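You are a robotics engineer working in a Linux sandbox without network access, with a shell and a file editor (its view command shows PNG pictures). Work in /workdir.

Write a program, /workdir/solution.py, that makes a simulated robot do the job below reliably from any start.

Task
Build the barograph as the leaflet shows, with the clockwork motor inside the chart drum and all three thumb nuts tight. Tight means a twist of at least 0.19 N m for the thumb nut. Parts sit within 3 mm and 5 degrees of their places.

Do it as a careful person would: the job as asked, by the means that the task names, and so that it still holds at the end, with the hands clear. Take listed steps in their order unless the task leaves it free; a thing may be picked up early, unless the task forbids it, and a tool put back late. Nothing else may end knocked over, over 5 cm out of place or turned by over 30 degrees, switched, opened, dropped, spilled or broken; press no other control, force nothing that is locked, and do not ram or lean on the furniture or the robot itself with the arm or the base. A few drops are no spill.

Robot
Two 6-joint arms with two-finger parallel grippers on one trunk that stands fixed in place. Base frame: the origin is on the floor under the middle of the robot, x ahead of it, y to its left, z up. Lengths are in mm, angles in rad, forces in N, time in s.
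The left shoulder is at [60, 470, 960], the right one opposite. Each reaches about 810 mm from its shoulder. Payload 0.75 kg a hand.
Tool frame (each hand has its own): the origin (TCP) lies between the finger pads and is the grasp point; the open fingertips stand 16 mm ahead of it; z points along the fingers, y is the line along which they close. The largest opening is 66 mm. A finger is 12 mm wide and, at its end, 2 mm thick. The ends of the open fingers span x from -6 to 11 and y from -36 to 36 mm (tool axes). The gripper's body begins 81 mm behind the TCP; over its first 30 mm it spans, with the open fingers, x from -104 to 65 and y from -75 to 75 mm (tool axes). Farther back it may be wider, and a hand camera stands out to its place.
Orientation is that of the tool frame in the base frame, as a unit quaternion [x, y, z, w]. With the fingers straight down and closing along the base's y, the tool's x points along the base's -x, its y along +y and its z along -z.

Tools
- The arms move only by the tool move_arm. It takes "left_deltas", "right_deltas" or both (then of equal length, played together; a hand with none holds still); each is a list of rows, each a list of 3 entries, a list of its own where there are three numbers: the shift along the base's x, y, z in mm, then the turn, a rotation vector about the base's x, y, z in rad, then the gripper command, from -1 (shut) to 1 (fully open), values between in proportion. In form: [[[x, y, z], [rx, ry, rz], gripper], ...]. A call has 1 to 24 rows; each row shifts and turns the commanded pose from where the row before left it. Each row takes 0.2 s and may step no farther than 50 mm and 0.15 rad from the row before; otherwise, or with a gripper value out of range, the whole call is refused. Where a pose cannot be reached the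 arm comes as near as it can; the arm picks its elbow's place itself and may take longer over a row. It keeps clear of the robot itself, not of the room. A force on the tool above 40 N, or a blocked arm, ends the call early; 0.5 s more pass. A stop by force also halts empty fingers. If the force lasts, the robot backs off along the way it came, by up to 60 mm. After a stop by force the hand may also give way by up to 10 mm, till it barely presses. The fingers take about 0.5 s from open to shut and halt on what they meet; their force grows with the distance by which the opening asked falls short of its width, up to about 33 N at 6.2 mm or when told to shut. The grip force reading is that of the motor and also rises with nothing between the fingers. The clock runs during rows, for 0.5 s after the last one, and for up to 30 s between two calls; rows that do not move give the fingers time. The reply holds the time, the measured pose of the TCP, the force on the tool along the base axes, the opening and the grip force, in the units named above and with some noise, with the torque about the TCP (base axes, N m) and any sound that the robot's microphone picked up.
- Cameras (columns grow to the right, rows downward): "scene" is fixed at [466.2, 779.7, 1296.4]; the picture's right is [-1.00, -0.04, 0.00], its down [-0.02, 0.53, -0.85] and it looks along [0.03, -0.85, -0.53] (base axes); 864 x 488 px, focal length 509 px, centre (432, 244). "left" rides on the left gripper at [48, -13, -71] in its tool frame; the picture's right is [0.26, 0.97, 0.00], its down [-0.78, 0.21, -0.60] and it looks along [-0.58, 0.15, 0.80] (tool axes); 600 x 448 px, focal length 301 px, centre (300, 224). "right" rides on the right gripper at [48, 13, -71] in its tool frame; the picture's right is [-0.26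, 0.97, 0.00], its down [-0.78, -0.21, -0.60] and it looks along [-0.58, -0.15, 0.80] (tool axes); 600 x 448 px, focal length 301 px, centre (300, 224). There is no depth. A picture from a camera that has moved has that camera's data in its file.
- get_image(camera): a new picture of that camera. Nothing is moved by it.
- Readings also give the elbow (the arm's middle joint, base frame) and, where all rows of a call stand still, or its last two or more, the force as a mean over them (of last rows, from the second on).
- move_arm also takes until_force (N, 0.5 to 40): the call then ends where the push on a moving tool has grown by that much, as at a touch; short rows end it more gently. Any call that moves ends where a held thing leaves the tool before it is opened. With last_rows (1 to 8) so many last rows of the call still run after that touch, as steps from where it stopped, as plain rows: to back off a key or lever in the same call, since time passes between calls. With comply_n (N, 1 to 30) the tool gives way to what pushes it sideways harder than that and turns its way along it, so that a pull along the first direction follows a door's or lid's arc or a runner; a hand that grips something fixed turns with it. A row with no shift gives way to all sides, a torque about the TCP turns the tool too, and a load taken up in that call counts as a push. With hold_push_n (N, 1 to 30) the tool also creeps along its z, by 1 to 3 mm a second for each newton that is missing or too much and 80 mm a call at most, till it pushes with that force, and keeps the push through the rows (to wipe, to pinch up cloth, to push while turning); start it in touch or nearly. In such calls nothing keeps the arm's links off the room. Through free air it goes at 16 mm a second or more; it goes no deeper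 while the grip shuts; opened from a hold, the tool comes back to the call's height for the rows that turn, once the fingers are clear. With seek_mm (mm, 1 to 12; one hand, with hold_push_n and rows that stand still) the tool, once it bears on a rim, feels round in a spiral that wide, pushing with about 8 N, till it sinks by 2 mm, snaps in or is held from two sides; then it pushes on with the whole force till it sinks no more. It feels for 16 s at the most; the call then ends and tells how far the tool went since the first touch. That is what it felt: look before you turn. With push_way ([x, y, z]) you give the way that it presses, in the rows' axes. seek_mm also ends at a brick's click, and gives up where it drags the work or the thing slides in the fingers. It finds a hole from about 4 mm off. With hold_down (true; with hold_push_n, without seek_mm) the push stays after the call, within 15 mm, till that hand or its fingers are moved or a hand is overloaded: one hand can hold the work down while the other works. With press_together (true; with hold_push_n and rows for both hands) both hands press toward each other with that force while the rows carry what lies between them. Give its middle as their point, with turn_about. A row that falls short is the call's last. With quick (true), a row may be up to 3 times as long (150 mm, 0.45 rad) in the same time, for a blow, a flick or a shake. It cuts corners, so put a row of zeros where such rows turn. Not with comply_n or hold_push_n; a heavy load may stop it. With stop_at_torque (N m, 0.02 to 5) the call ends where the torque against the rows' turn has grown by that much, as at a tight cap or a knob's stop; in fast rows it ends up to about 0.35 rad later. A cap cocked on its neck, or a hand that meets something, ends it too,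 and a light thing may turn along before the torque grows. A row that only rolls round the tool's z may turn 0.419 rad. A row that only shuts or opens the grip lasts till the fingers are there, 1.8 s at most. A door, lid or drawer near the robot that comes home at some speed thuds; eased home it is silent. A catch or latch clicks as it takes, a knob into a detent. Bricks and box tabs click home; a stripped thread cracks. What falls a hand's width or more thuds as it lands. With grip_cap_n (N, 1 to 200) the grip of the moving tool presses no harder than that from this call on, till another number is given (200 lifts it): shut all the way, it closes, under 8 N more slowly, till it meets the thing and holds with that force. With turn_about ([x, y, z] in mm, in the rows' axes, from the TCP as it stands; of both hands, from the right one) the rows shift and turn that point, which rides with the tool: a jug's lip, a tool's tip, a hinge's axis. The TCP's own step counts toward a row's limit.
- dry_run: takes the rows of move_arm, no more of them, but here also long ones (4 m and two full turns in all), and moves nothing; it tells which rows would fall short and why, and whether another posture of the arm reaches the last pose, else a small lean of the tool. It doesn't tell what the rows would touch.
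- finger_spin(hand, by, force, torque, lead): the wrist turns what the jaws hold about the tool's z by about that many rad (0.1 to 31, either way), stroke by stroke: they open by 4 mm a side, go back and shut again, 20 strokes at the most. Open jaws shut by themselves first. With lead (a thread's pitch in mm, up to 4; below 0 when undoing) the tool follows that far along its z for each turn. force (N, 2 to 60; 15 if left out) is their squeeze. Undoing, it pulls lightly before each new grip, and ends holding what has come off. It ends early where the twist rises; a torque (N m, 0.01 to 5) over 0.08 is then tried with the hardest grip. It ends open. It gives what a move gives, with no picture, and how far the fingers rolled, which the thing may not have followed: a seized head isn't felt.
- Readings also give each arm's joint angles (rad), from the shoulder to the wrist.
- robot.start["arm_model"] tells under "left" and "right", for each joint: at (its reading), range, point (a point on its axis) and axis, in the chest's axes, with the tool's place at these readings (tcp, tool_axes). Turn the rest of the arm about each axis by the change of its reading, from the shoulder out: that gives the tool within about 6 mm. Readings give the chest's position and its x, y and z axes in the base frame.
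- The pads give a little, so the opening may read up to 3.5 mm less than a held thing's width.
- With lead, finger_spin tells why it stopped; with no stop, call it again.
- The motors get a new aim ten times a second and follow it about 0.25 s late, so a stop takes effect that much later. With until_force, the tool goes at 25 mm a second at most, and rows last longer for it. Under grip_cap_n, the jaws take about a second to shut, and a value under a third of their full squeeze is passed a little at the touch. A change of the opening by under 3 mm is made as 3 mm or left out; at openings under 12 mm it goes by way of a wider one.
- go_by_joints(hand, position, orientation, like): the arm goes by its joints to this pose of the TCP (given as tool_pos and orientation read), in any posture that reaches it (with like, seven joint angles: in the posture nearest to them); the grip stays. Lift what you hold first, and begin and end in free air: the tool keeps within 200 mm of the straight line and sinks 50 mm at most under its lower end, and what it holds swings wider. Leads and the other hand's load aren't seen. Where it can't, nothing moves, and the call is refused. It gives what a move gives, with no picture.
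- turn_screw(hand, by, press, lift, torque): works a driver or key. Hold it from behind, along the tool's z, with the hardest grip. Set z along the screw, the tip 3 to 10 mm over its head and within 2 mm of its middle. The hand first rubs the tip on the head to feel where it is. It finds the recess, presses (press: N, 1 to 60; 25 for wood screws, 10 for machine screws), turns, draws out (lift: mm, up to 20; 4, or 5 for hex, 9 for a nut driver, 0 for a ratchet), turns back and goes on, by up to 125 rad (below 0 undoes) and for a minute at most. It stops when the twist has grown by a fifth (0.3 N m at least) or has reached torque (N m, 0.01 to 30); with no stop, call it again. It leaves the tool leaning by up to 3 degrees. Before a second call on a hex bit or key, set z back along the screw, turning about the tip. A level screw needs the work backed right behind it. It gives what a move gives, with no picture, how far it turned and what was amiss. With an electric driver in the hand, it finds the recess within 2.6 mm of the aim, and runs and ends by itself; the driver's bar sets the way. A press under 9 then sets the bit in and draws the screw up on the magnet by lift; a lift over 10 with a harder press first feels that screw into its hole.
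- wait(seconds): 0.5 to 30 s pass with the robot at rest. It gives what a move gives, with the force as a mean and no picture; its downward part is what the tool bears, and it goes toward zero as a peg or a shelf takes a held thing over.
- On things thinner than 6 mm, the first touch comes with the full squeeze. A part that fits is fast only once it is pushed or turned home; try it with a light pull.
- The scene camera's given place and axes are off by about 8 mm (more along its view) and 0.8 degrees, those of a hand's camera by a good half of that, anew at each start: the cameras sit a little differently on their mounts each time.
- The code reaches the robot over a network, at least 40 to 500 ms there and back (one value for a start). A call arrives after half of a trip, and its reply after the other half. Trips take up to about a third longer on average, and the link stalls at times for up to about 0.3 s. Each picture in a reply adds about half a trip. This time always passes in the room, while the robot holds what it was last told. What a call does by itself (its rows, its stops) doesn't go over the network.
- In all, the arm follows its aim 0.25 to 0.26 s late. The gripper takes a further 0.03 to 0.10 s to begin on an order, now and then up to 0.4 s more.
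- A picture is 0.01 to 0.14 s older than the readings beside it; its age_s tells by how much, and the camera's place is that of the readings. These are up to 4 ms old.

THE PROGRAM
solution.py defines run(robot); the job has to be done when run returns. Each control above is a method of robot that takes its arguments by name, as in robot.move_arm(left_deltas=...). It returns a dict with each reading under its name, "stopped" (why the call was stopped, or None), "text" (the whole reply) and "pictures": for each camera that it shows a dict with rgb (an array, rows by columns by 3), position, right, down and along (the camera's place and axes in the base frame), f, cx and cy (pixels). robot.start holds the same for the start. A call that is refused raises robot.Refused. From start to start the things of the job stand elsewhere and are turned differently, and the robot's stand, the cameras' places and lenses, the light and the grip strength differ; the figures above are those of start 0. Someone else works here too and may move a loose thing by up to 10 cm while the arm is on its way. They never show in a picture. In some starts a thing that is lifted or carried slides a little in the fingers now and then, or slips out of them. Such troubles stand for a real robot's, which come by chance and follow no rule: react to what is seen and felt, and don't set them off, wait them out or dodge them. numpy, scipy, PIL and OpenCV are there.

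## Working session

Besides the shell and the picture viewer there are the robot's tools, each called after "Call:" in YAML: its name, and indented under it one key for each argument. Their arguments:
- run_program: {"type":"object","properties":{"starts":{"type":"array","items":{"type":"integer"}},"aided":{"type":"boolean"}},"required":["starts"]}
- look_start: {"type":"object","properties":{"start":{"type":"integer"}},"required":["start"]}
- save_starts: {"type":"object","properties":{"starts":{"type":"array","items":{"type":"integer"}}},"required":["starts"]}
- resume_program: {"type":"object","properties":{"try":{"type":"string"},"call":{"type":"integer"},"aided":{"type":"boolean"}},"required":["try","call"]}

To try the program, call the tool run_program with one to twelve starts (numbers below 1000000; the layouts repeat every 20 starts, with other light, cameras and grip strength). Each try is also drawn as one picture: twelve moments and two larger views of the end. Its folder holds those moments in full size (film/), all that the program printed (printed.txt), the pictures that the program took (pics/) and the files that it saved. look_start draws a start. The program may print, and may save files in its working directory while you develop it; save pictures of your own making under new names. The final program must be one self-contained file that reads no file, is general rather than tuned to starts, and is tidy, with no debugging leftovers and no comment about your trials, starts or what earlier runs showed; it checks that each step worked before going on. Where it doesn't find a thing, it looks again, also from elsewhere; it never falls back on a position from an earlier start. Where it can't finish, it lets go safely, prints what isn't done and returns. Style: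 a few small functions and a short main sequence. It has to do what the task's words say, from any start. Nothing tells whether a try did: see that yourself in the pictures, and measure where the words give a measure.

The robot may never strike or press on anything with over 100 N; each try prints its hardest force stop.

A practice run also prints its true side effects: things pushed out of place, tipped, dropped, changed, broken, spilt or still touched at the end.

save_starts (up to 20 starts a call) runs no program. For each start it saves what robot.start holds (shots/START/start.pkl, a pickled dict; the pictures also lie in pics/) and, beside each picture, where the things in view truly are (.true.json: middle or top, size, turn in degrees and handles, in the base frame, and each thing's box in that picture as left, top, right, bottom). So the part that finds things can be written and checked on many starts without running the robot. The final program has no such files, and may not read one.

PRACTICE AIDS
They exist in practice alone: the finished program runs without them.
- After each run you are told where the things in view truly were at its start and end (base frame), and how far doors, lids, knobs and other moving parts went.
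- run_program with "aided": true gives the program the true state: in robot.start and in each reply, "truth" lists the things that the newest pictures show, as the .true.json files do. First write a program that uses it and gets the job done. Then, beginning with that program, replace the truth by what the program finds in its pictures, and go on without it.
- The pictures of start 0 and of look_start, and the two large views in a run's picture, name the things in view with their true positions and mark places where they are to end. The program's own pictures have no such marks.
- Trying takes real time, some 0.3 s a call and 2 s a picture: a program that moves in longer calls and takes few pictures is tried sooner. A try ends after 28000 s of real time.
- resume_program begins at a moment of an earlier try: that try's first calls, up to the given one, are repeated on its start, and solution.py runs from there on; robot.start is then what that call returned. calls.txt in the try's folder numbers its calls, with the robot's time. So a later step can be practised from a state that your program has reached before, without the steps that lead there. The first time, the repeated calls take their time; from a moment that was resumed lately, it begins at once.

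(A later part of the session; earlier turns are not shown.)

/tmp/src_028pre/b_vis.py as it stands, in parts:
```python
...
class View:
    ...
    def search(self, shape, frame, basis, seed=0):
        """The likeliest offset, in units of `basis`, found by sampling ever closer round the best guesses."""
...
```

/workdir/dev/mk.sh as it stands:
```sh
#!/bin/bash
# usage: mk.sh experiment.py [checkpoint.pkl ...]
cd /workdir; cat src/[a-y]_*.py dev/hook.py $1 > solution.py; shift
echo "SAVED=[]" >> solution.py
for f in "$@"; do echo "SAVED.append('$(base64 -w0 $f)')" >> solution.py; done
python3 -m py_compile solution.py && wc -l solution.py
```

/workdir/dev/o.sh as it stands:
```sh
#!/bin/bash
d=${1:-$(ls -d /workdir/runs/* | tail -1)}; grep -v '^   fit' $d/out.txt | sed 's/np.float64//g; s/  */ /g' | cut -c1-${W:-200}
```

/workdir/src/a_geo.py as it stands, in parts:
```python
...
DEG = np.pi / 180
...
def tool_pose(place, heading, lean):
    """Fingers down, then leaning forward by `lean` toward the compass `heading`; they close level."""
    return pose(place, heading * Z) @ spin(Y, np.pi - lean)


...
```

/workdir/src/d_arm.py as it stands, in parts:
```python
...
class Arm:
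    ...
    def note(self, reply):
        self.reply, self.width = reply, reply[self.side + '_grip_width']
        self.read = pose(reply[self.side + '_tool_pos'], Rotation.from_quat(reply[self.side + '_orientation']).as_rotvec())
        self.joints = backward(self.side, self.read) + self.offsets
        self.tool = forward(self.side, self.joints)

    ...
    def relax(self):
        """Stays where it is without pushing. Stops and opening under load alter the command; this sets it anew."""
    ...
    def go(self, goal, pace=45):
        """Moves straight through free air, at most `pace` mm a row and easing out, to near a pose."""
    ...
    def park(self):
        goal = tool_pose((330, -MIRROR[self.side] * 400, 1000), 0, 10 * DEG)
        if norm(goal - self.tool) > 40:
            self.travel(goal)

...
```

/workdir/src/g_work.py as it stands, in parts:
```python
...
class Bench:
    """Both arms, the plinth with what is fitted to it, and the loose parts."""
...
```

Call:
run_program:
  starts: [8]
  aided: true

```text
start 8: the program ran to its end; ended at 164 s after 166 calls; force stops 0; side effects: none; picture: runs/029_start8/film.png
truly, at the start (base frame, mm): aneroid capsule middle [450.0, 226.0, 754.0], turned -92.0 degrees; aneroid capsule middle [453.0, 296.0, 754.0], turned -92.0 degrees; aneroid capsule middle [525.0, 223.0, 754.0], turned -92.0 degrees; aneroid capsule middle [528.0, 293.0, 754.0], turned -92.0 degrees; aneroid capsule middle [531.0, 363.0, 754.0], turned -92.0 degrees; brass pillar middle [593.0, -290.0, 794.0], turned -80.0 degrees; brass pillar middle [604.0, -349.0, 794.0], turned -80.0 degrees; cross beam middle [466.0, -377.0, 760.0], turned -80.0 degrees; clockwork motor middle [630.0, 219.0, 772.0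], turned -92.0 degrees; chart drum middle [635.0, 329.0, 796.0], turned -92.0 degrees; pen arm middle [535.0, -381.0, 770.0], turned -80.0 degrees; ink bottle middle [414.0, -457.0, 771.0], turned -80.0 degrees; thumb nut middle [391.0, -324.0, 755.0], turned -80.0 degrees; thumb nut middle [401.0, -383.0, 755.0], turned -80.0 degrees; thumb nut middle [456.0, 369.0, 755.0], turned -92.0 degrees; barograph drum board middle [548.0, 287.0, 752.0], turned -92.0 degrees
truly, at the end (base frame, mm): aneroid capsule middle [450.0, 226.0, 754.0], turned -92.0 degrees; aneroid capsule middle [453.0, 296.0, 754.0], turned -92.0 degrees; aneroid capsule middle [525.0, 223.0, 754.0], turned -92.0 degrees; aneroid capsule middle [528.0, 293.0, 754.0], turned -92.0 degrees; aneroid capsule middle [531.0, 363.0, 754.0], turned -92.0 degrees; brass pillar middle [593.0, -290.0, 794.0], turned -80.0 degrees; brass pillar middle [604.0, -349.0, 794.0], turned -80.0 degrees; cross beam middle [466.0, -377.0, 760.0], turned -80.0 degrees; clockwork motor middle [630.0, 219.0, 772.0], turned -92.0 degrees; chart drum middle [635.0, 329.0, 796.0], turned -92.0 degrees; pen arm middle [535.0, -381.0, 770.0], turned -80.0 degrees; ink bottle middle [414.0, -457.0, 771.0], turned -80.0 degrees; thumb nut middle [391.0, -324.0, 755.0], turned -80.0 degrees; thumb nut middle [401.0, -383.0, 755.0], turned -80.0 degrees; thumb nut middle [456.0, 369.0, 755.0], turned -92.0 degrees; barograph plinth middle [542.0, -50.0, 812.0], turned -90.0 degrees
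```

```bash
cd /workdir; W=130 dev/o.sh
```

```text
z1
0 [436.4 -80.1 943.2] [ -1.6 -0.1 -26.8] [ 803 778 0 756 0 1662 -768] [15.7 16.5 2.8] 17.9
1 [436.4 -80.8 942.7] [ -1.6 -0.8 -26.8] [ 801 775 0 764 0 1658 -768] [15.4 17.6 3.5] 18.7
2 [436.4 -80.8 942.7] [ -1.6 -0.8 -26.3] [ 801 775 0 764 0 1658 -768] [13.4 14. 3.4] 19.5
3 [436.4 -80.8 942.7] [ -1.6 -0.8 -25.8] [ 801 775 0 764 0 1658 -768] [13.6 14.3 1.8] 20.3
4 [436.9 -81.6 942.7] [ -1.1 -1.6 -25.3] [ 801 775 0 764 0 1656 -768] [ 6. 6.8 -1. ] 21.1
5 [436.9 -81.6 942.7] [ -1.1 -1.6 -24.8] [ 801 775 0 764 0 1656 -768] [7. 7.5 0.6] 21.9
6 [436.9 -81.6 942.7] [ -1.1 -1.6 -24.3] [ 801 775 0 764 0 1656 -768] [ 7.1 6.9 -0.6] 22.7
7 [437.4 -81.1 942.7] [ -0.6 -1.1 -23.8] [ 801 775 0 764 0 1655 -768] [11.6 11.3 2.2] 23.5
8 [437.4 -81.1 942.7] [ -0.6 -1.1 -23.3] [ 801 775 0 764 0 1653 -768] [6.1 7.7 0.7] 24.3
9 [437.9 -80.5 942.8] [ -0.1 -0.5 -22.7] [ 801 775 0 764 0 1651 -768] [12.1 12. 2.9] 25.1
10 [437.8 -80.5 942. ] [ -0.2 -0.5 -23. ] [ 801 775 0 766 0 1649 -768] [ 5.2 5. -0.3] 25.9
11 [437.8 -80.5 942. ] [ -0.2 -0.5 -22.5] [ 801 775 0 766 0 1649 -768] [4. 4.8 0.1] 26.7
12 [438.2 -80.2 942. ] [ 0.2 -0.2 -22. ] [ 801 775 0 766 0 1648 -768] [10.4 11.5 2.7] 27.5
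13 [437.9 -80. 940.2] [ -0.1 0. -23.3] [ 801 775 0 771 0 1642 -768] [13.9 13.5 3.4] 28.3
14 [437.8 -80.1 940.2] [ -0.2 -0.1 -22.8] [ 801 775 0 773 0 1641 -768] [ 0.4 1.4 -2.4] 29.1
15 [437.8 -80.5 938.4] [ -0.2 -0.5 -24.1] [ 801 775 0 777 0 1639 -768] [14.6 15.1 4.1] 29.9
16 [437.1 -81.1 935.6] [ -0.9 -1.1 -26.4] [ 801 775 0 787 0 1634 -768] [15.9 16.8 2.4] 30.8
17 [437.1 -81.2 935.6] [ -0.9 -1.2 -25.9] [ 801 775 0 787 0 1634 -768] [10.9 12.2 0.5] 31.6
18 [437.1 -81.2 935.6] [ -0.9 -1.2 -25.4] [ 801 775 0 787 0 1634 -768] [11.5 11.8 1.6] 32.4
19 [437.4 -80.8 935.3] [ -0.6 -0.8 -25.2] [ 801 775 0 789 0 1630 -768] [14.7 14.8 2.4] 33.2
20 [437.3 -80.8 935.3] [ -0.7 -0.8 -24.7] [ 801 775 0 789 0 1630 -768] [15.4 15. 2.5] 34.2
21 [437.2 -80.8 933.7] [ -0.8 -0.8 -25.8] [ 801 775 0 792 0 1627 -768] [15.2 16.5 3. ] 35.0
22 [437.3 -81. 933.4] [ -0.7 -1. -25.6] [ 801 775 0 794 0 1625 -768] [14.8 15.7 2.7] 35.8
23 [437.5 -80.8 933.2] [ -0.5 -0.8 -25.3] [ 801 775 0 796 0 1623 -768] [15.4 14.7 3.5] 36.6
24 [437.5 -80.8 933.2] [ -0.5 -0.8 -24.8] [ 801 775 0 796 0 1623 -768] [11.2 11.2 2.2] 37.4
25 [437.7 -80.5 932.7] [ -0.3 -0.5 -24.8] [ 801 775 0 796 0 1620 -768] [13.9 14.6 3.2] 38.2
26 [437.7 -80.5 932.7] [ -0.3 -0.5 -24.3] [ 801 775 0 798 0 1620 -768] [11.1 11.1 2.1] 39.0
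27 [437.6 -80.6 931.7] [ -0.4 -0.6 -24.8] [ 801 775 0 799 0 1618 -768] [15.3 15. 3.3] 39.8
28 [437.3 -81. 930. ] [ -0.7 -1. -26. ] [ 801 777 0 805 0 1614 -768] [15.4 16. 3. ] 40.6
29 [437.6 -80.6 929.9] [ -0.4 -0.6 -25.6] [ 801 777 0 805 0 1613 -768] [14.6 14.8 1.6] 41.4
30 [437.6 -80.6 929.9] [ -0.4 -0.6 -25.1] [ 801 777 0 805 0 1613 -768] [14.4 14.8 3.8] 42.2
31 [437.6 -80.6 929.9] [ -0.4 -0.6 -25.1] [ 801 777 0 805 0 1613 -768] [15.3 15. 2. ] 43.0
32 [437.6 -80.6 929.9] [ -0.4 -0.6 -25.1] [ 801 777 0 805 0 1613 -768] [14. 15.3 2.7] 43.8
33 [437.6 -80.6 929.9] [ -0.4 -0.6 -25.1] [ 801 777 0 805 0 1613 -768] [15. 15.5 1.9] 44.6
z2
0 [437.8 -80.2 942.7] [ -0.2 -0.2 -27.3] [ 801 782 0 750 2 1662 -773] [16. 16.5 3.3] 51.0
1 [437.7 -80.3 942.8] [ -0.3 -0.3 -26.7] [ 801 782 0 750 2 1662 -773] [15.9 16.1 3.6] 51.8
2 [437.9 -80.1 942.1] [ -0.1 -0.1 -26.9] [ 801 782 0 754 2 1660 -773] [16. 17. 3.] 52.6
3 [437.9 -80.1 942.1] [ -0.1 -0.1 -26.4] [ 801 782 0 754 2 1660 -773] [16.4 16.2 2.2] 53.4
4 [437.8 -80.2 941.4] [ -0.2 -0.2 -26.6] [ 801 782 0 757 2 1656 -773] [16.1 17. 3.9] 54.2
5 [437.8 -80.2 941.4] [ -0.2 -0.2 -26.1] [ 801 782 0 757 2 1656 -773] [15.2 16.5 3.3] 55.0
6 [437.1 -80.6 940.7] [ -0.9 -0.6 -26.3] [ 801 777 0 768 2 1651 -773] [16.6 15.8 4.4] 55.8
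7 [437.1 -80.6 940.3] [ -0.9 -0.6 -26.2] [ 801 775 0 771 2 1648 -773] [16.1 15.7 2.9] 56.7
8 [437.2 -80.6 940.2] [ -0.8 -0.6 -25.8] [ 801 775 0 773 2 1646 -773] [16.5 16.1 3.5] 57.5
9 [437.1 -80.6 939.7] [ -0.9 -0.6 -25.8] [ 801 775 0 777 2 1642 -773] [14.8 16.6 2.9] 58.3
10 [437. -80.8 939.3] [ -1. -0.8 -25.7] [ 801 773 0 778 2 1641 -773] [8.4 8.4 0.9] 59.1
11 [437. -80.8 939.3] [ -1. -0.8 -25.2] [ 801 773 0 778 2 1641 -773] [ 5.3 4. -2. ] 59.9
12 [437. -80.8 939.3] [ -1. -0.8 -24.7] [ 801 773 0 778 2 1641 -773] [ 3.8 5. -0.7] 60.7
13 [437. -80.8 939.3] [ -1. -0.8 -24.2] [ 801 773 0 778 2 1641 -773] [ 4.4 4.7 -1.3] 61.5
14 [437. -80.8 939.3] [ -1. -0.8 -23.7] [ 801 773 0 778 2 1641 -773] [ 4.5 5.1 -0.7] 62.3
15 [437.3 -80.5 939.2] [ -0.7 -0.5 -23.3] [ 801 773 0 778 2 1639 -773] [8.9 9.7 1.4] 63.1
16 [437.7 -80.2 937.8] [ -0.3 -0.2 -24.2] [ 801 775 0 782 2 1634 -773] [14.9 14.2 2.9] 63.9
17 [437.6 -80.5 937. ] [ -0.4 -0.5 -24.5] [ 801 775 0 784 2 1634 -773] [14.5 14.3 2.9] 64.7
18 [437.4 -80.6 935.8] [ -0.6 -0.6 -25.2] [ 801 775 0 789 2 1630 -773] [9.3 9.7 0.9] 65.5
19 [436.9 -80.9 934.4] [ -1.1 -0.9 -26.1] [ 801 773 0 796 2 1627 -773] [14.7 15.1 3.8] 66.3
20 [436.6 -81.1 934.3] [ -1.4 -1.1 -25.7] [ 801 771 0 799 2 1623 -773] [ 9. 9.3 -0.3] 67.1
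21 [436.9 -80.9 933.9] [ -1.1 -0.9 -25.6] [ 801 771 0 801 2 1621 -773] [12.8 13.2 1.3] 67.9
22 [436.9 -80.9 933.9] [ -1.1 -0.9 -25.1] [ 801 771 0 801 2 1621 -773] [ 5.2 5.6 -0.8] 68.7
23 [436.9 -80.9 933.9] [ -1.1 -0.9 -24.6] [ 801 771 0 801 2 1621 -773] [ 4.6 5.3 -0.8] 69.5
24 [437. -80.7 933.9] [ -1. -0.7 -24.1] [ 801 771 0 801 2 1620 -773] [9.6 9.7 2.1] 70.3
25 [437.2 -80.5 933.9] [ -0.8 -0.5 -23.6] [ 801 771 0 801 2 1618 -773] [13.7 13.6 3.5] 71.1
26 [437.1 -80.8 930.8] [ -0.9 -0.8 -26.2] [ 801 771 0 810 2 1611 -773] [14.9 16.1 2.1] 72.0
27 [437.1 -80.8 930.7] [ -0.9 -0.8 -25.8] [ 801 771 0 810 2 1611 -773] [14.9 15.6 2.4] 72.8
28 [437.1 -80.8 930.7] [ -0.9 -0.8 -25.3] [ 801 771 0 810 2 1611 -773] [15.6 16. 3.2] 73.6
29 [437. -80.9 929.4] [ -1. -0.9 -26.1] [ 801 771 0 815 2 1606 -775] [14.8 15.7 3.1] 74.4
30 [436.9 -80.9 928.5] [ -1.1 -0.9 -26.5] [ 801 771 0 817 2 1604 -775] [14.4 15.6 2.5] 75.2
31 [436.8 -80.9 928.4] [ -1.2 -0.9 -26.6] [ 801 771 0 819 2 1604 -775] [14.8 16. 2.4] 76.0
32 [436.8 -80.9 928.4] [ -1.2 -0.9 -26.6] [ 801 771 0 819 2 1604 -775] [15.3 15.4 2.4] 76.8
33 [436.8 -80.9 928.4] [ -1.2 -0.9 -26.6] [ 801 771 0 819 2 1604 -775] [14.1 15.1 2.9] 77.6
z3
0 [438.1 -79.6 942.6] [ 0.1 0.4 -27.4] [ 803 782 0 750 -2 1660 -773] [15.3 17.6 2.9] 84.0
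1 [437.3 -80.2 941.1] [ -0.7 -0.2 -26.4] [ 803 775 0 770 -2 1646 -773] [15.6 16.1 3. ] 85.6
2 [437.2 -80.5 938. ] [ -0.8 -0.5 -27. ] [ 803 773 0 784 -2 1635 -773] [15.3 16.5 2.2] 87.2
3 [437.3 -80.4 937.6] [ -0.7 -0.4 -24.9] [ 803 771 0 787 -2 1630 -773] [14.2 13.8 2.9] 88.8
4 [436.6 -80.9 934.3] [ -1.4 -0.9 -25.7] [ 803 770 0 803 -2 1618 -773] [ 2.2 4. -1.4] 90.3
5 [437.5 -80.4 934.2] [ -0.5 -0.4 -23.3] [ 803 770 0 803 -2 1614 -773] [12.1 12.9 2.6] 92.0
6 [437.2 -80.2 931.4] [ -0.8 -0.2 -23.6] [ 803 770 0 812 -2 1606 -773] [14. 16.4 3.1] 93.6
7 [436.6 -81. 927. ] [ -1.4 -1. -25.5] [ 803 768 0 829 -2 1595 -773] [15.4 15.9 1.6] 95.2
8 [436.6 -80.7 925.1] [ -1.4 -0.7 -24.9] [ 803 768 0 834 -2 1587 -773] [12.4 13.3 2.1] 96.8
9 [436.3 -81. 921.7] [ -1.7 -1. -25.8] [ 803 768 0 846 -2 1576 -773] [15.1 15.1 1.6] 98.4
10 [436.1 -81. 920.3] [ -1.9 -1. -24.7] [ 803 768 0 852 -2 1573 -773] [7.5 8.4 0.3] 100.0
11 [436. -81.3 918.1] [ -2. -1.3 -24.4] [ 803 768 0 860 -2 1564 -773] [8.6 9.2 0. ] 101.6
12 [436.3 -81. 915.2] [ -1.7 -1. -24.8] [ 803 768 0 869 -2 1552 -773] [14. 15.3 2.1] 103.2
13 [436.3 -81. 915.2] [ -1.7 -1. -24.8] [ 803 768 0 869 -2 1552 -773] [13.4 15.1 1.6] 104.0
14 [436.3 -81. 915.1] [ -1.7 -1. -24.9] [ 803 768 0 869 -2 1552 -773] [14.1 14.6 2.7] 104.8
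15 [436.3 -81. 915.1] [ -1.7 -1. -24.9] [ 803 768 0 869 -2 1552 -773] [14.5 15.3 1.5] 105.6
t1
0 [ 461.1 -103.3 1001.3] [-0.9 0.7 -8.7] [ 742 798 0 522 -2 1840 -829] [-9.3 -8.8 -3.7] 112.0
1 [ 461.3 -103.5 1001.3] [-1. 0.8 -8.7] [ 742 798 0 522 -2 1840 -829] [-12.1 -9.3 -5. ] 112.8
2 [ 461.3 -103.4 1001.3] [-1.3 1.2 -8.7] [ 742 799 0 520 -2 1840 -829] [2.6 2.9 3.7] 113.6
3 [ 461.5 -103.5 997.9] [ -1.4 1.4 -12.1] [ 740 801 0 531 -2 1834 -831] [2.2 3.2 1.7] 114.5
4 [ 462.4 -104.9 997.9] [ -0.8 0.3 -12.1] [ 737 799 0 532 -2 1833 -833] [-9.9 -9.5 -5.4] 115.3
5 [ 462.3 -105. 998.1] [ -1.2 0.5 -11.9] [ 737 799 0 532 -2 1834 -833] [-14.5 -11.8 -7.1] 116.1
6 [ 463.1 -105.6 1000.3] [-0.7 0.2 -9.7] [ 737 798 0 525 -2 1838 -834] [-14.7 -13.8 -7.7] 116.9
7 [ 463.1 -105.6 1000.3] [-1. 0.5 -9.7] [ 737 798 0 525 -2 1838 -834] [-15. -13.2 -7.7] 117.7
8 [ 463.2 -105.6 1000.4] [-1.2 0.8 -9.6] [ 737 799 0 524 -2 1840 -834] [2.3 3. 3.4] 118.5
9 [ 463.8 -105.9 1000.8] [-0.9 0.8 -9.2] [ 735 798 0 524 -2 1838 -836] [-14.5 -11.6 -7. ] 119.4
10 [ 464.6 -106.6 1003. ] [-0.4 0.4 -7. ] [ 733 803 0 506 -2 1848 -838] [-11.3 -10.1 -5.2] 120.4
11 [ 464.7 -106.6 1003. ] [-0.6 0.7 -7. ] [ 733 805 0 506 -2 1848 -838] [-1. -0.6 0.2] 121.2
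12 [ 465.7 -107.6 1002.9] [ 0.1 0. -7.1] [ 730 805 0 506 -2 1848 -840] [0.4 0.9 0.9] 122.0
13 [ 465.7 -107.6 1002.9] [-0.2 0.3 -7.1] [ 730 805 0 506 -2 1848 -840] [-0.3 0.6 2.2] 122.8
14 [ 466. -107.4 1002.9] [-0.2 0.8 -7.1] [ 730 805 0 504 -2 1848 -840] [5.2 5. 5. ] 123.6
15 [ 466.4 -107.8 1000.3] [-0.1 0.7 -9.7] [ 728 806 0 513 -2 1843 -841] [7.3 7.4 6.1] 124.4
16 [ 466.4 -107.8 1000.3] [-0.4 1. -9.7] [ 728 806 0 513 -2 1843 -841] [6.3 7.3 5.7] 125.2
17 [ 466.4 -107.8 1000.3] [-0.7 1.3 -9.7] [ 728 806 0 513 -2 1843 -841] [6.7 7.2 5.3] 126.0
18 [ 467. -108.6 1002.2] [-0.4 0.8 -7.8] [ 726 806 0 503 -2 1848 -843] [-9. -7.3 -3.2] 126.9
19 [ 468. -109.5 1002. ] [ 0.3 0.2 -8. ] [ 724 806 0 504 -2 1848 -845] [-3.6 -2.7 -1.1] 127.8
20 [ 468. -109.5 1002. ] [ 0. 0.5 -8. ] [ 724 806 0 504 -2 1848 -845] [-7.6 -6.8 -1.9] 128.7
21 [ 468.3 -109.9 999.3] [ 0. 0.4 -10.7] [ 723 810 0 510 -2 1845 -846] [7.9 6.8 5.8] 129.5
22 [ 468.3 -110. 999.1] [ -0.3 0.6 -10.9] [ 723 810 0 510 -2 1845 -846] [8. 7.4 5.1] 130.3
23 [ 468.8 -110.3 998.3] [ -0.1 0.6 -11.7] [ 723 808 0 513 -2 1843 -848] [4.9 4.6 2.5] 131.1
24 [ 469. -110.5 998.3] [ -0.2 0.7 -11.7] [ 721 808 0 513 -2 1843 -848] [4.8 5.5 2.8] 131.9
25 [ 469.5 -111.2 1002.3] [ 0. 0.3 -7.7] [ 721 810 0 499 -2 1852 -850] [-3.6 -2.7 0.6] 132.9
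26 [ 469.5 -111.2 1002.3] [ 0. 0.3 -7.7] [ 721 810 0 499 -2 1852 -850] [1.2 2. 2.2] 133.7
27 [ 469.5 -111.2 1002.3] [ 0. 0.3 -7.7] [ 721 810 0 499 -2 1852 -850] [0.7 1. 2.4] 134.5
28 [ 469.5 -111.2 1002.3] [ 0. 0.3 -7.7] [ 721 810 0 499 -2 1852 -850] [1.3 1.8 2.9] 135.3
r1
0 [ 415.7 -103.1 987.2] [ 1.7 0.9 -22.8] [ 801 609 0 911 0 1667 -775] [13.4 13.1 4.2] 141.2
1 [ 415.2 -103.2 985.8] [ 1.5 1.1 -24.2] [ 801 607 0 920 0 1660 -773] [13.6 14.5 4.2] 142.0
2 [ 414.3 -104.1 986.7] [ 0.9 0.5 -23.3] [ 801 602 0 927 0 1658 -773] [12.9 13.6 4.1] 142.9
3 [ 414.2 -104.1 986.7] [ 1.1 0.8 -23.3] [ 801 602 0 929 0 1658 -773] [11.2 11.6 2.9] 143.7
4 [ 414. -104.2 986.4] [ 1.2 1. -23.6] [ 801 600 0 930 0 1656 -773] [13.2 13.4 4.6] 144.5
5 [ 413.9 -104.2 986.3] [ 1.4 1.3 -23.7] [ 801 600 0 932 0 1656 -773] [14. 14.3 4.2] 145.3
6 [ 413.1 -104.9 986.1] [ 0.9 0.9 -23.9] [ 801 593 0 942 0 1651 -773] [12.5 12.3 3. ] 146.1
7 [ 412.7 -105.3 986.2] [ 0.8 0.8 -23.8] [ 801 590 0 948 0 1649 -773] [13. 13.1 4.6] 147.0
8 [ 412.7 -105.3 986.2] [ 1.1 1.1 -23.8] [ 801 590 0 948 0 1649 -773] [13.5 13.9 4.5] 147.8
9 [ 412.8 -105.8 986.8] [ 1.5 0.9 -23.2] [ 801 588 0 949 0 1648 -773] [11.4 12.8 3.2] 148.6
10 [ 412.8 -105.8 986.8] [ 1.8 1.2 -23.2] [ 801 588 0 949 0 1648 -773] [12.3 11.1 2.7] 149.4
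11 [ 412.5 -106. 987.1] [ 1.8 1.3 -22.9] [ 801 586 0 951 0 1648 -773] [13.1 13.9 3.2] 150.2
12 [ 412.1 -106.2 987.3] [ 1.7 1.4 -22.7] [ 801 585 0 953 0 1648 -773] [13.2 14.4 3.6] 151.1
13 [ 411. -107.2 987.8] [ 0.9 0.7 -22.2] [ 801 579 0 962 0 1646 -773] [13.1 13.5 4.4] 151.9
14 [ 410.9 -107.2 987.7] [ 1.1 1. -22.3] [ 801 579 0 962 0 1646 -773] [12.7 14.6 4.2] 152.7
15 [ 410.6 -107.8 986.8] [ 1.1 0.7 -23.2] [ 801 578 0 969 0 1642 -773] [12.9 13.6 3.3] 153.5
16 [ 410.5 -107.9 986.7] [ 1.3 0.9 -23.3] [ 801 576 0 970 0 1642 -773] [13.8 13.1 5. ] 154.3
17 [ 410.5 -107.9 986.7] [ 1.6 1.2 -23.3] [ 801 576 0 970 0 1642 -773] [12.8 14.1 4.4] 155.1
18 [ 410.1 -108.3 986.9] [ 1.5 1.1 -23.1] [ 801 572 0 974 0 1641 -773] [13.5 12.4 3.9] 155.9
19 [ 409.7 -108.6 986.4] [ 1.4 1.1 -23.6] [ 801 571 0 983 0 1635 -773] [13.4 13.6 4.5] 156.7
20 [ 409.6 -108.7 986.8] [ 1.6 1.3 -23.2] [ 801 569 0 983 0 1635 -773] [12.7 13.2 4. ] 157.5
21 [ 409.3 -109.2 987.3] [ 1.6 1.1 -22.7] [ 801 567 0 986 0 1635 -773] [12.9 13.7 4.2] 158.3
22 [ 409.1 -109.4 986.8] [ 1.7 1.2 -23.2] [ 801 565 0 990 0 1634 -773] [12.6 13.2 3.9] 159.1
23 [ 408.6 -109.9 987.4] [ 1.5 1. -22.6] [ 801 562 0 993 0 1634 -773] [12.6 13.6 3.9] 159.9
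24 [ 408.3 -110.3 987.1] [ 1.5 0.9 -22.9] [ 801 560 0 997 0 1630 -773] [12.6 13.6 4.6] 160.8
25 [ 408.3 -110.3 987.8] [ 1.8 1.2 -22.2] [ 801 559 0 997 0 1630 -773] [12. 12.7 4.7] 161.6
26 [ 408.3 -110.3 987.8] [ 1.8 1.2 -22.2] [ 801 559 0 997 0 1630 -773] [12. 12.8 3.3] 162.4
27 [ 408.3 -110.3 987.8] [ 1.8 1.2 -22.2] [ 801 559 0 997 0 1630 -773] [12.5 13.4 2.9] 163.2
28 [ 408.3 -110.3 987.8] [ 1.8 1.2 -22.2] [ 801 559 0 997 0 1630 -773] [12.4 13.1 3.9] 163.9
real 124 s cpu 0 s calls 166 pics 0
```

```bash
cd /workdir; cat > dev/x11.py <<'EOF'
def main(robot):
    b = Bench(robot); a = b.arms[1]
    for x in b.arms: x.relax(); x.park()
    def show(name, rs):
        print(name, 'dt %.2f' % ((rs[-1]['t'] - rs[0]['t']) / (len(rs) - 1)))
        print('   z', np.array([r['right_tool_pos'][2] for r in rs])); print('   F', np.array([r['right_wrist_force'][0] + r['right_wrist_force'][1] for r in rs]).round() / 2)
    def raw(d, n=1, turn=(0, 0, 0), rest=0, **k):
        r = robot.move_arm(right_deltas=[[list(map(float, d)), list(turn), 1]] * n + [[[0, 0, 0], [0, 0, 0], 1]] * rest, **k); a.note(r); return r
    T = tool_pose((455, -95, 1000), 90 * DEG, 0)
    def gbj(d=(0, 0, 0), like=True):
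        r = robot.go_by_joints(hand='right', position=(T[:3, 3] + d).tolist(), orientation=Rotation.from_matrix(T[:3, :3]).as_quat().tolist(), **({'like': list(a.reply['right_joint angles'])} if like else {})); a.note(r); return r
    a.go(T); gbj()
    show('zero', [raw((0, 0, 0)) for i in range(8)])
    show('tiny', [raw((0, 0, .001 * (-1)**i)) for i in range(14)])
    show('tiny rest', [raw((0, 0, .001 * (-1)**i), rest=2) for i in range(14)])
    show('.05', [raw((.05, -.05, 0)) for i in range(14)])
    show('.3 rest', [raw((.3 * (-1)**i, -.3 * (-1)**i, 0), rest=2) for i in range(14)])
    show('gbj', [gbj() for i in range(14)])
    show('gbj steps', [gbj((.3 * i, -.3 * i, 0)) for i in range(14)])
    show('gbj down', [gbj((0, 0, -1. * i)) for i in range(30)])
    gbj()
    show('until', [raw((.3 * (-1)**i, -.3 * (-1)**i, 0), until_force=30) for i in range(14)])
    show('quick', [raw((.3 * (-1)**i, -.3 * (-1)**i, 0), quick=True) for i in range(14)])
    show('roll', [raw((0, 0, 0), turn=(0, 0, .01 * (-1)**i)) for i in range(14)])
    print(gbj()['text'])
EOF
dev/mk.sh dev/x11.py
```

```text
1245 solution.py
```

Call:
run_program:
  starts: [8]
  aided: true

```text
start 8: the program ran to its end; ended at 160 s after 172 calls; force stops 0; side effects: none; picture: runs/030_start8/film.png
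truly, at the start (base frame, mm): aneroid capsule middle [450.0, 226.0, 754.0], turned -92.0 degrees; aneroid capsule middle [453.0, 296.0, 754.0], turned -92.0 degrees; aneroid capsule middle [525.0, 223.0, 754.0], turned -92.0 degrees; aneroid capsule middle [528.0, 293.0, 754.0], turned -92.0 degrees; aneroid capsule middle [531.0, 363.0, 754.0], turned -92.0 degrees; brass pillar middle [593.0, -290.0, 794.0], turned -80.0 degrees; brass pillar middle [604.0, -349.0, 794.0], turned -80.0 degrees; cross beam middle [466.0, -377.0, 760.0], turned -80.0 degrees; clockwork motor middle [630.0, 219.0, 772.0], turned -92.0 degrees; chart drum middle [635.0, 329.0, 796.0], turned -92.0 degrees; pen arm middle [535.0, -381.0, 770.0], turned -80.0 degrees; ink bottle middle [414.0, -457.0, 771.0], turned -80.0 degrees; thumb nut middle [391.0, -324.0, 755.0], turned -80.0 degrees; thumb nut middle [401.0, -383.0, 755.0], turned -80.0 degrees; thumb nut middle [456.0, 369.0, 755.0], turned -92.0 degrees; barograph drum board middle [548.0, 287.0, 752.0], turned -92.0 degrees
truly, at the end (base frame, mm): aneroid capsule middle [450.0, 226.0, 754.0], turned -92.0 degrees; aneroid capsule middle [453.0, 296.0, 754.0], turned -92.0 degrees; aneroid capsule middle [525.0, 223.0, 754.0], turned -92.0 degrees; aneroid capsule middle [528.0, 293.0, 754.0], turned -92.0 degrees; aneroid capsule middle [531.0, 363.0, 754.0], turned -92.0 degrees; brass pillar middle [593.0, -290.0, 794.0], turned -80.0 degrees; brass pillar middle [604.0, -349.0, 794.0], turned -80.0 degrees; cross beam middle [466.0, -377.0, 760.0], turned -80.0 degrees; clockwork motor middle [630.0, 219.0, 772.0], turned -92.0 degrees; chart drum middle [635.0, 329.0, 796.0], turned -92.0 degrees; pen arm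 middle [535.0, -381.0, 770.0], turned -80.0 degrees; ink bottle middle [414.0, -457.0, 771.0], turned -80.0 degrees; thumb nut middle [391.0, -324.0, 755.0], turned -80.0 degrees; thumb nut middle [401.0, -383.0, 755.0], turned -80.0 degrees; thumb nut middle [456.0, 369.0, 755.0], turned -92.0 degrees; barograph plinth middle [542.0, -50.0, 812.0], turned -90.0 degrees
```

```bash
cd /workdir; W=260 dev/o.sh
```

```text
zero dt 0.80
 z [991.4 991.4 991.4 991.4 991.4 991.4 991.4 991.4]
 F [6. 6.5 6.5 6. 6. 6. 7. 6. ]
tiny dt 0.82
 z [991.4 991.4 991.4 991.4 991.4 991.4 991.4 991.4 991.4 991.4 991.4 991.4 991.4 991.4]
 F [6.5 6. 6.5 6. 6. 6. 5.5 6. 6.5 6.5 6. 6.5 6. 6. ]
tiny rest dt 1.20
 z [991.3 991.3 991.3 991.3 991.3 991.3 991.3 991.3 991.3 991.3 991.3 991.3 991.3 991.3]
 F [6.5 6. 6. 6. 6.5 6. 6. 5.5 6.5 5.5 6. 6.5 6. 6. ]
.05 dt 0.81
 z [991.3 991.3 991.3 991.3 989.6 989.4 989.4 989.4 989.4 989.4 990.1 991. 992.8 992.8]
 F [ -6. -6. -6. -6. 8. 8.5 9. 8.5 2.5 2.5 -14. -14.5 -15. -9.5]
.3 rest dt 1.22
 z [992.8 992.8 992.8 991.8 989.7 989.7 989.7 989.7 989.6 989.6 989.7 989.6 989.6 989.6]
 F [ -9. 0.5 -0.5 7. 8. 7.5 8. 7.5 -7. -10.5 2. 3. 2.5 2. ]
gbj dt 0.81
 z [989.7 989.7 989.7 989.7 989.7 989.7 989.7 989.7 989.7 989.7 989.7 989.6 989.6 989.6]
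 F [5. 4.5 5.5 5. 5. 5.5 5.5 5.5 5. 5.5 5. 5. 4.5 5.5]
gbj steps dt 0.81
 z [989.6 989.6 988.7 988.6 988.6 988.6 988.7 988.7 988.7 988.7 988.7 988.8 988.8 988.8]
 F [ 5. 4.5 8.5 -3.5 -4.5 -4. -14. 6. 2. 2. 3. 2.5 3. 3.5]
gbj down dt 0.82
 z [988.8 988.8 986.9 984.3 981.7 981.4 979.9 976.7 973.3 971.3 971.1 966.7 966.7 965.6 961. 960.7 959.7 959.6 955.6 955.5 954.3 952.8 950.9 950.1 949.8 949.7 947.7 946. 945.6 945.6]
 F [ 5.5 8. 9. 8.5 10. 9. 10.5 12. 12.5 13.5 10. 14. 12. 14.5 16. 15.5 14.5 15. 16. 16. 17. 16.5 17. 16.5 16. 16.5 16. 16.5 16. 15.5]
until dt 0.82
 z [990.9 990.9 991.6 991.7 990. 990. 989.9 989.8 989.8 989.8 990.9 991.1 991.1 991.2]
 F [ -9. -9.5 -15. -3. 7.5 7.5 -2.5 8. 8. 8. -15. -15. -15.5 -7.5]
quick dt 0.81
 z [991.2 991.2 991.1 991.1 991.1 991.1 991.1 991.1 991. 991. 991. 990.7 990. 991.5]
 F [ 1.5 2. 7.5 7.5 6.5 7. 7.5 7.5 -1.5 -2. -2. 6. 7.5 -15.5]
roll dt 0.81
 z [991.4 992. 992.1 992.1 992.1 993.1 993.1 992.6 992.7 987.2 984.6 984.4 983.1 982.9]
 F [-14.5 -15.5 -9.5 -9. -9.5 -16. 0.5 -15. 3.5 9. 10.5 6. 11. -1.5]
t: 160.1
left_tool_pos: [328.5, 400.8, 996.9]
left_orientation: [0.0, 0.996, -0.001, 0.085]
left_wrist_force: [7.1, -2.8, 0.3]
left_moment: [0.05, 0.06, -0.01]
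left_grip_width: 65.9
left_finger_force: 0.0
left_joint angles: [0.286, -0.353, 0.0, 2.154, -0.051, 1.178, 0.3]
left_elbow: [13.9, 483.0, 1262.1]
right_tool_pos: [455.7, -94.7, 982.9]
right_orientation: [0.708, -0.706, -0.001, 0.014]
right_wrist_force: [-1.1, -0.6, -2.4]
right_moment: [0.16, -0.09, 0.02]
right_grip_width: 65.9
right_finger_force: 0.1
right_joint angles: [0.759, 0.798, 0.0, 0.586, 0.0, 1.785, -0.815]
right_elbow: [246.0, -294.0, 1127.1]
chest position: [-0.1, -0.1, 960.2]
chest axes: [[1.0, 0.0, 0.0], [0.0, 1.0, 0.0], [0.0, 0.0, 1.0]]
real 121 s cpu 0 s calls 172 pics 0
```

```bash
cd /workdir; cat > dev/ent.py <<'EOF'
import re,sys,glob,numpy as np
np.set_printoptions(precision=1,suppress=True)
rows={}
for d in sorted(glob.glob('runs/%s_start*'%sys.argv[1])):
    cur=None
    for l in open(d+'/out.txt'):
        if l.startswith('== '): cur=[l.split()[1],d.split('start')[1],re.search(r'lean (\d+)',l).group(1),[],l]; rows.setdefault(cur[0],[]).append(cur)
        m=re.match(r'  m (\d+) \[(.*?)\] tilt \[(.*?)\]',l)
        if m: cur[3].append(np.array((m.group(2)+' '+m.group(3)).split(),float))
for k,v in rows.items():
    print(k)
    for n,s,lean,ms,l in v:
        if not ms: continue
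        ms=np.array(ms); ups=[i for i in range(1,len(ms)) if ms[i,2]-ms[i-1,2]>10]
        deep=[m for m in ms if m[2]<-4.5]
        if ups or len(sys.argv)>2: print('  s%s lean %s n=%d fails:'%(s,lean,len(ms)),*[ms[i-1,:3] for i in ups],'| in:',deep[0][:3] if deep else None)
    ins=np.array([[m for m in r[3] if m[2]<-4.5][0][:2] for r in v if any(m[2]<-4.5 for m in r[3])]); print('  total',len(v),'in mean',ins.mean(0),'sd',ins.std(0))
EOF
python3 dev/ent.py 028 | sed 's/  */ /g; s/\[ /[/g'
```

```text
bottle
 total 8 in mean [0. -0.9] sd [0.5 0.5]
capsule
 s11 lean 42 n=22 fails: [0.5 -1.6 -0.2] [-0.3 0.9 -0.8] | in: [0.1 0. -5.4]
 s11 lean 42 n=33 fails: [-0.6 -0.4 -2.4] [-0.3 -1.2 -0.1] [-0. -1.1 -0.5] | in: [-0.2 0.4 -5.1]
 s11 lean 42 n=44 fails: [0.3 -0.8 -1. ] [-1.1 0.5 -0.1] [0.3 -1.2 -0.6] [0.7 -1.1 -0.4] [-0.5 1.2 0.2] [1.7 -1.3 1.1] | in: None
 s13 lean 40 n=16 fails: [1.5 -1.2 0.7] | in: [0.1 0.4 -8.7]
 s13 lean 40 n=28 fails: [-0.1 -1.1 -0.7] [0.3 0.8 -0.9] [-0.1 -1.5 -0.3] | in: [0.1 -0.5 -7.5]
 s4 lean 40 n=17 fails: [1.3 0.7 -0.6] | in: [0.1 0.7 -10.1]
 s4 lean 35 n=18 fails: [1.2 -1.1 -0.3] | in: [0.3 0.3 -6.8]
 s5 lean 40 n=17 fails: [1. -1.5 -0.7] | in: [0.5 -0.8 -7. ]
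 s7 lean 42 n=16 fails: [0.2 -0.6 -0.9] | in: [-0.3 0.2 -8.4]
 s7 lean 42 n=17 fails: [1.7 -2.3 0.5] | in: [0.1 -0.1 -8.9]
 s8 lean 40 n=19 fails: [-0.5 -1.4 0.2] | in: [-0.1 0.3 -8.3]
 s8 lean 42 n=20 fails: [0.8 -1.3 -0. ] | in: [-0.6 0.2 -8.3]
 s8 lean 40 n=30 fails: [0. -0. -0.2] [-0.5 1.1 -0.3] [0.6 -1.9 -0.1] | in: [-0.3 -0. -8.4]
 total 43 in mean [-0. -0.] sd [0.3 0.4]
nut
 s11 lean 0 n=16 fails: [1. 1.2 -0.2] | in: [-0.4 -0.3 -4.8]
 total 23 in mean [0.1 -0.1] sd [0.3 0.2]
pillar
 total 16 in mean [0.2 -0.1] sd [0.4 0.4]
beam
 s11 lean 0 n=34 fails: [2.7 0.7 -1.3] [0.5 -0.2 -0.8] [-0.4 2.5 -1.7] | in: [1.1 1.9 -6. ]
 s4 lean 0 n=26 fails: [1.7 0.8 0.1] [0.3 -0.5 -0.3] | in: [-0.2 0.2 -6.5]
 s5 lean 0 n=44 fails: [0.8 0.2 -1.4] [1.1 0.6 -1.6] [0.5 0.3 -0.9] [0.4 -1.7 -0.6] [0.5 -1. -1. ] | in: [-0.2 1.4 -7.8]
 s7 lean 0 n=27 fails: [1.5 -0.3 -1.9] [0.9 -1.3 -2.2] | in: [0.2 1.8 -5.5]
 s8 lean 0 n=44 fails: [1.9 1.8 -3.5] [0.1 -1.2 -3.4] [-0.6 2.5 -2.8] [1.4 -0.4 -3. ] [0.9 -1.4 -3.4] [0.5 1.8 -3.1] | in: None
 s8 lean 0 n=48 fails: [-0. 3.6 -5.6] [0.6 -3. -1.5] [-0.9 -0.8 -3. ] [-0.8 2.6 0.8] [0.6 -1.7 -0.9] | in: [-0. 3.6 -5.6]
 s8 lean 0 n=17 fails: [1.2 0.3 -3.2] [-1.1 -1.4 -2.8] | in: None
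 s8 lean 0 n=27 fails: [-0.6 2.4 -2.9] [0.5 0.6 -2.5] | in: [-0.1 1.9 -5.9]
 total 12 in mean [0.2 1.5] sd [0.4 1. ]
motor
 s4 lean 25 n=36 fails: [-0.3 -0.1 -0.9] [-0.2 -0.4 0.6] [0.2 -0. 0.2] [0.4 -1.1 1.4] | in: [-0.1 0.2 -7.3]
 s7 lean 30 n=16 fails: [-0.5 -0.2 0. ] | in: [-1.5 0.3 -8. ]
 total 3 in mean [-0.6 0. ] sd [0.6 0.3]
drum
 s7 lean 32 n=41 fails: [0.6 -1. -0.4] [-0.5 -0.8 0.3] [0.5 -0.7 -0.9] [0.4 -0.2 0.1] | in: [-1.4 1.6 -7.9]
 total 4 in mean [-0.9 0.2] sd [0.6 1. ]
pen
 s13 lean 18 n=38 fails: [1. 2.1 0.7] [0.4 -0.7 -0.5] [1.2 0.8 -0.1] [0.1 -0.3 -1.7] | in: [-0.6 -1.1 -9.2]
 s4 lean 18 n=17 fails: [-1. -0.1 -0.8] | in: [-0.6 -1.1 -9.1]
 s7 lean 18 n=39 fails: [1.2 -0.2 -0.5] [0.2 -0.2 -1.6] [0.7 0.3 -1.1] [0.7 0.1 -1.5] [0.2 -0.9 -2.1] [0.2 1.5 0.2] | in: None
 s7 lean 20 n=32 fails: [-0.1 -0.7 -2.1] [-0.3 -0.7 -2.1] [1.3 1. -0.4] | in: [-0.3 -0.7 -6.5]
 total 4 in mean [-0.5 -1. ] sd [0.1 0.2]
```

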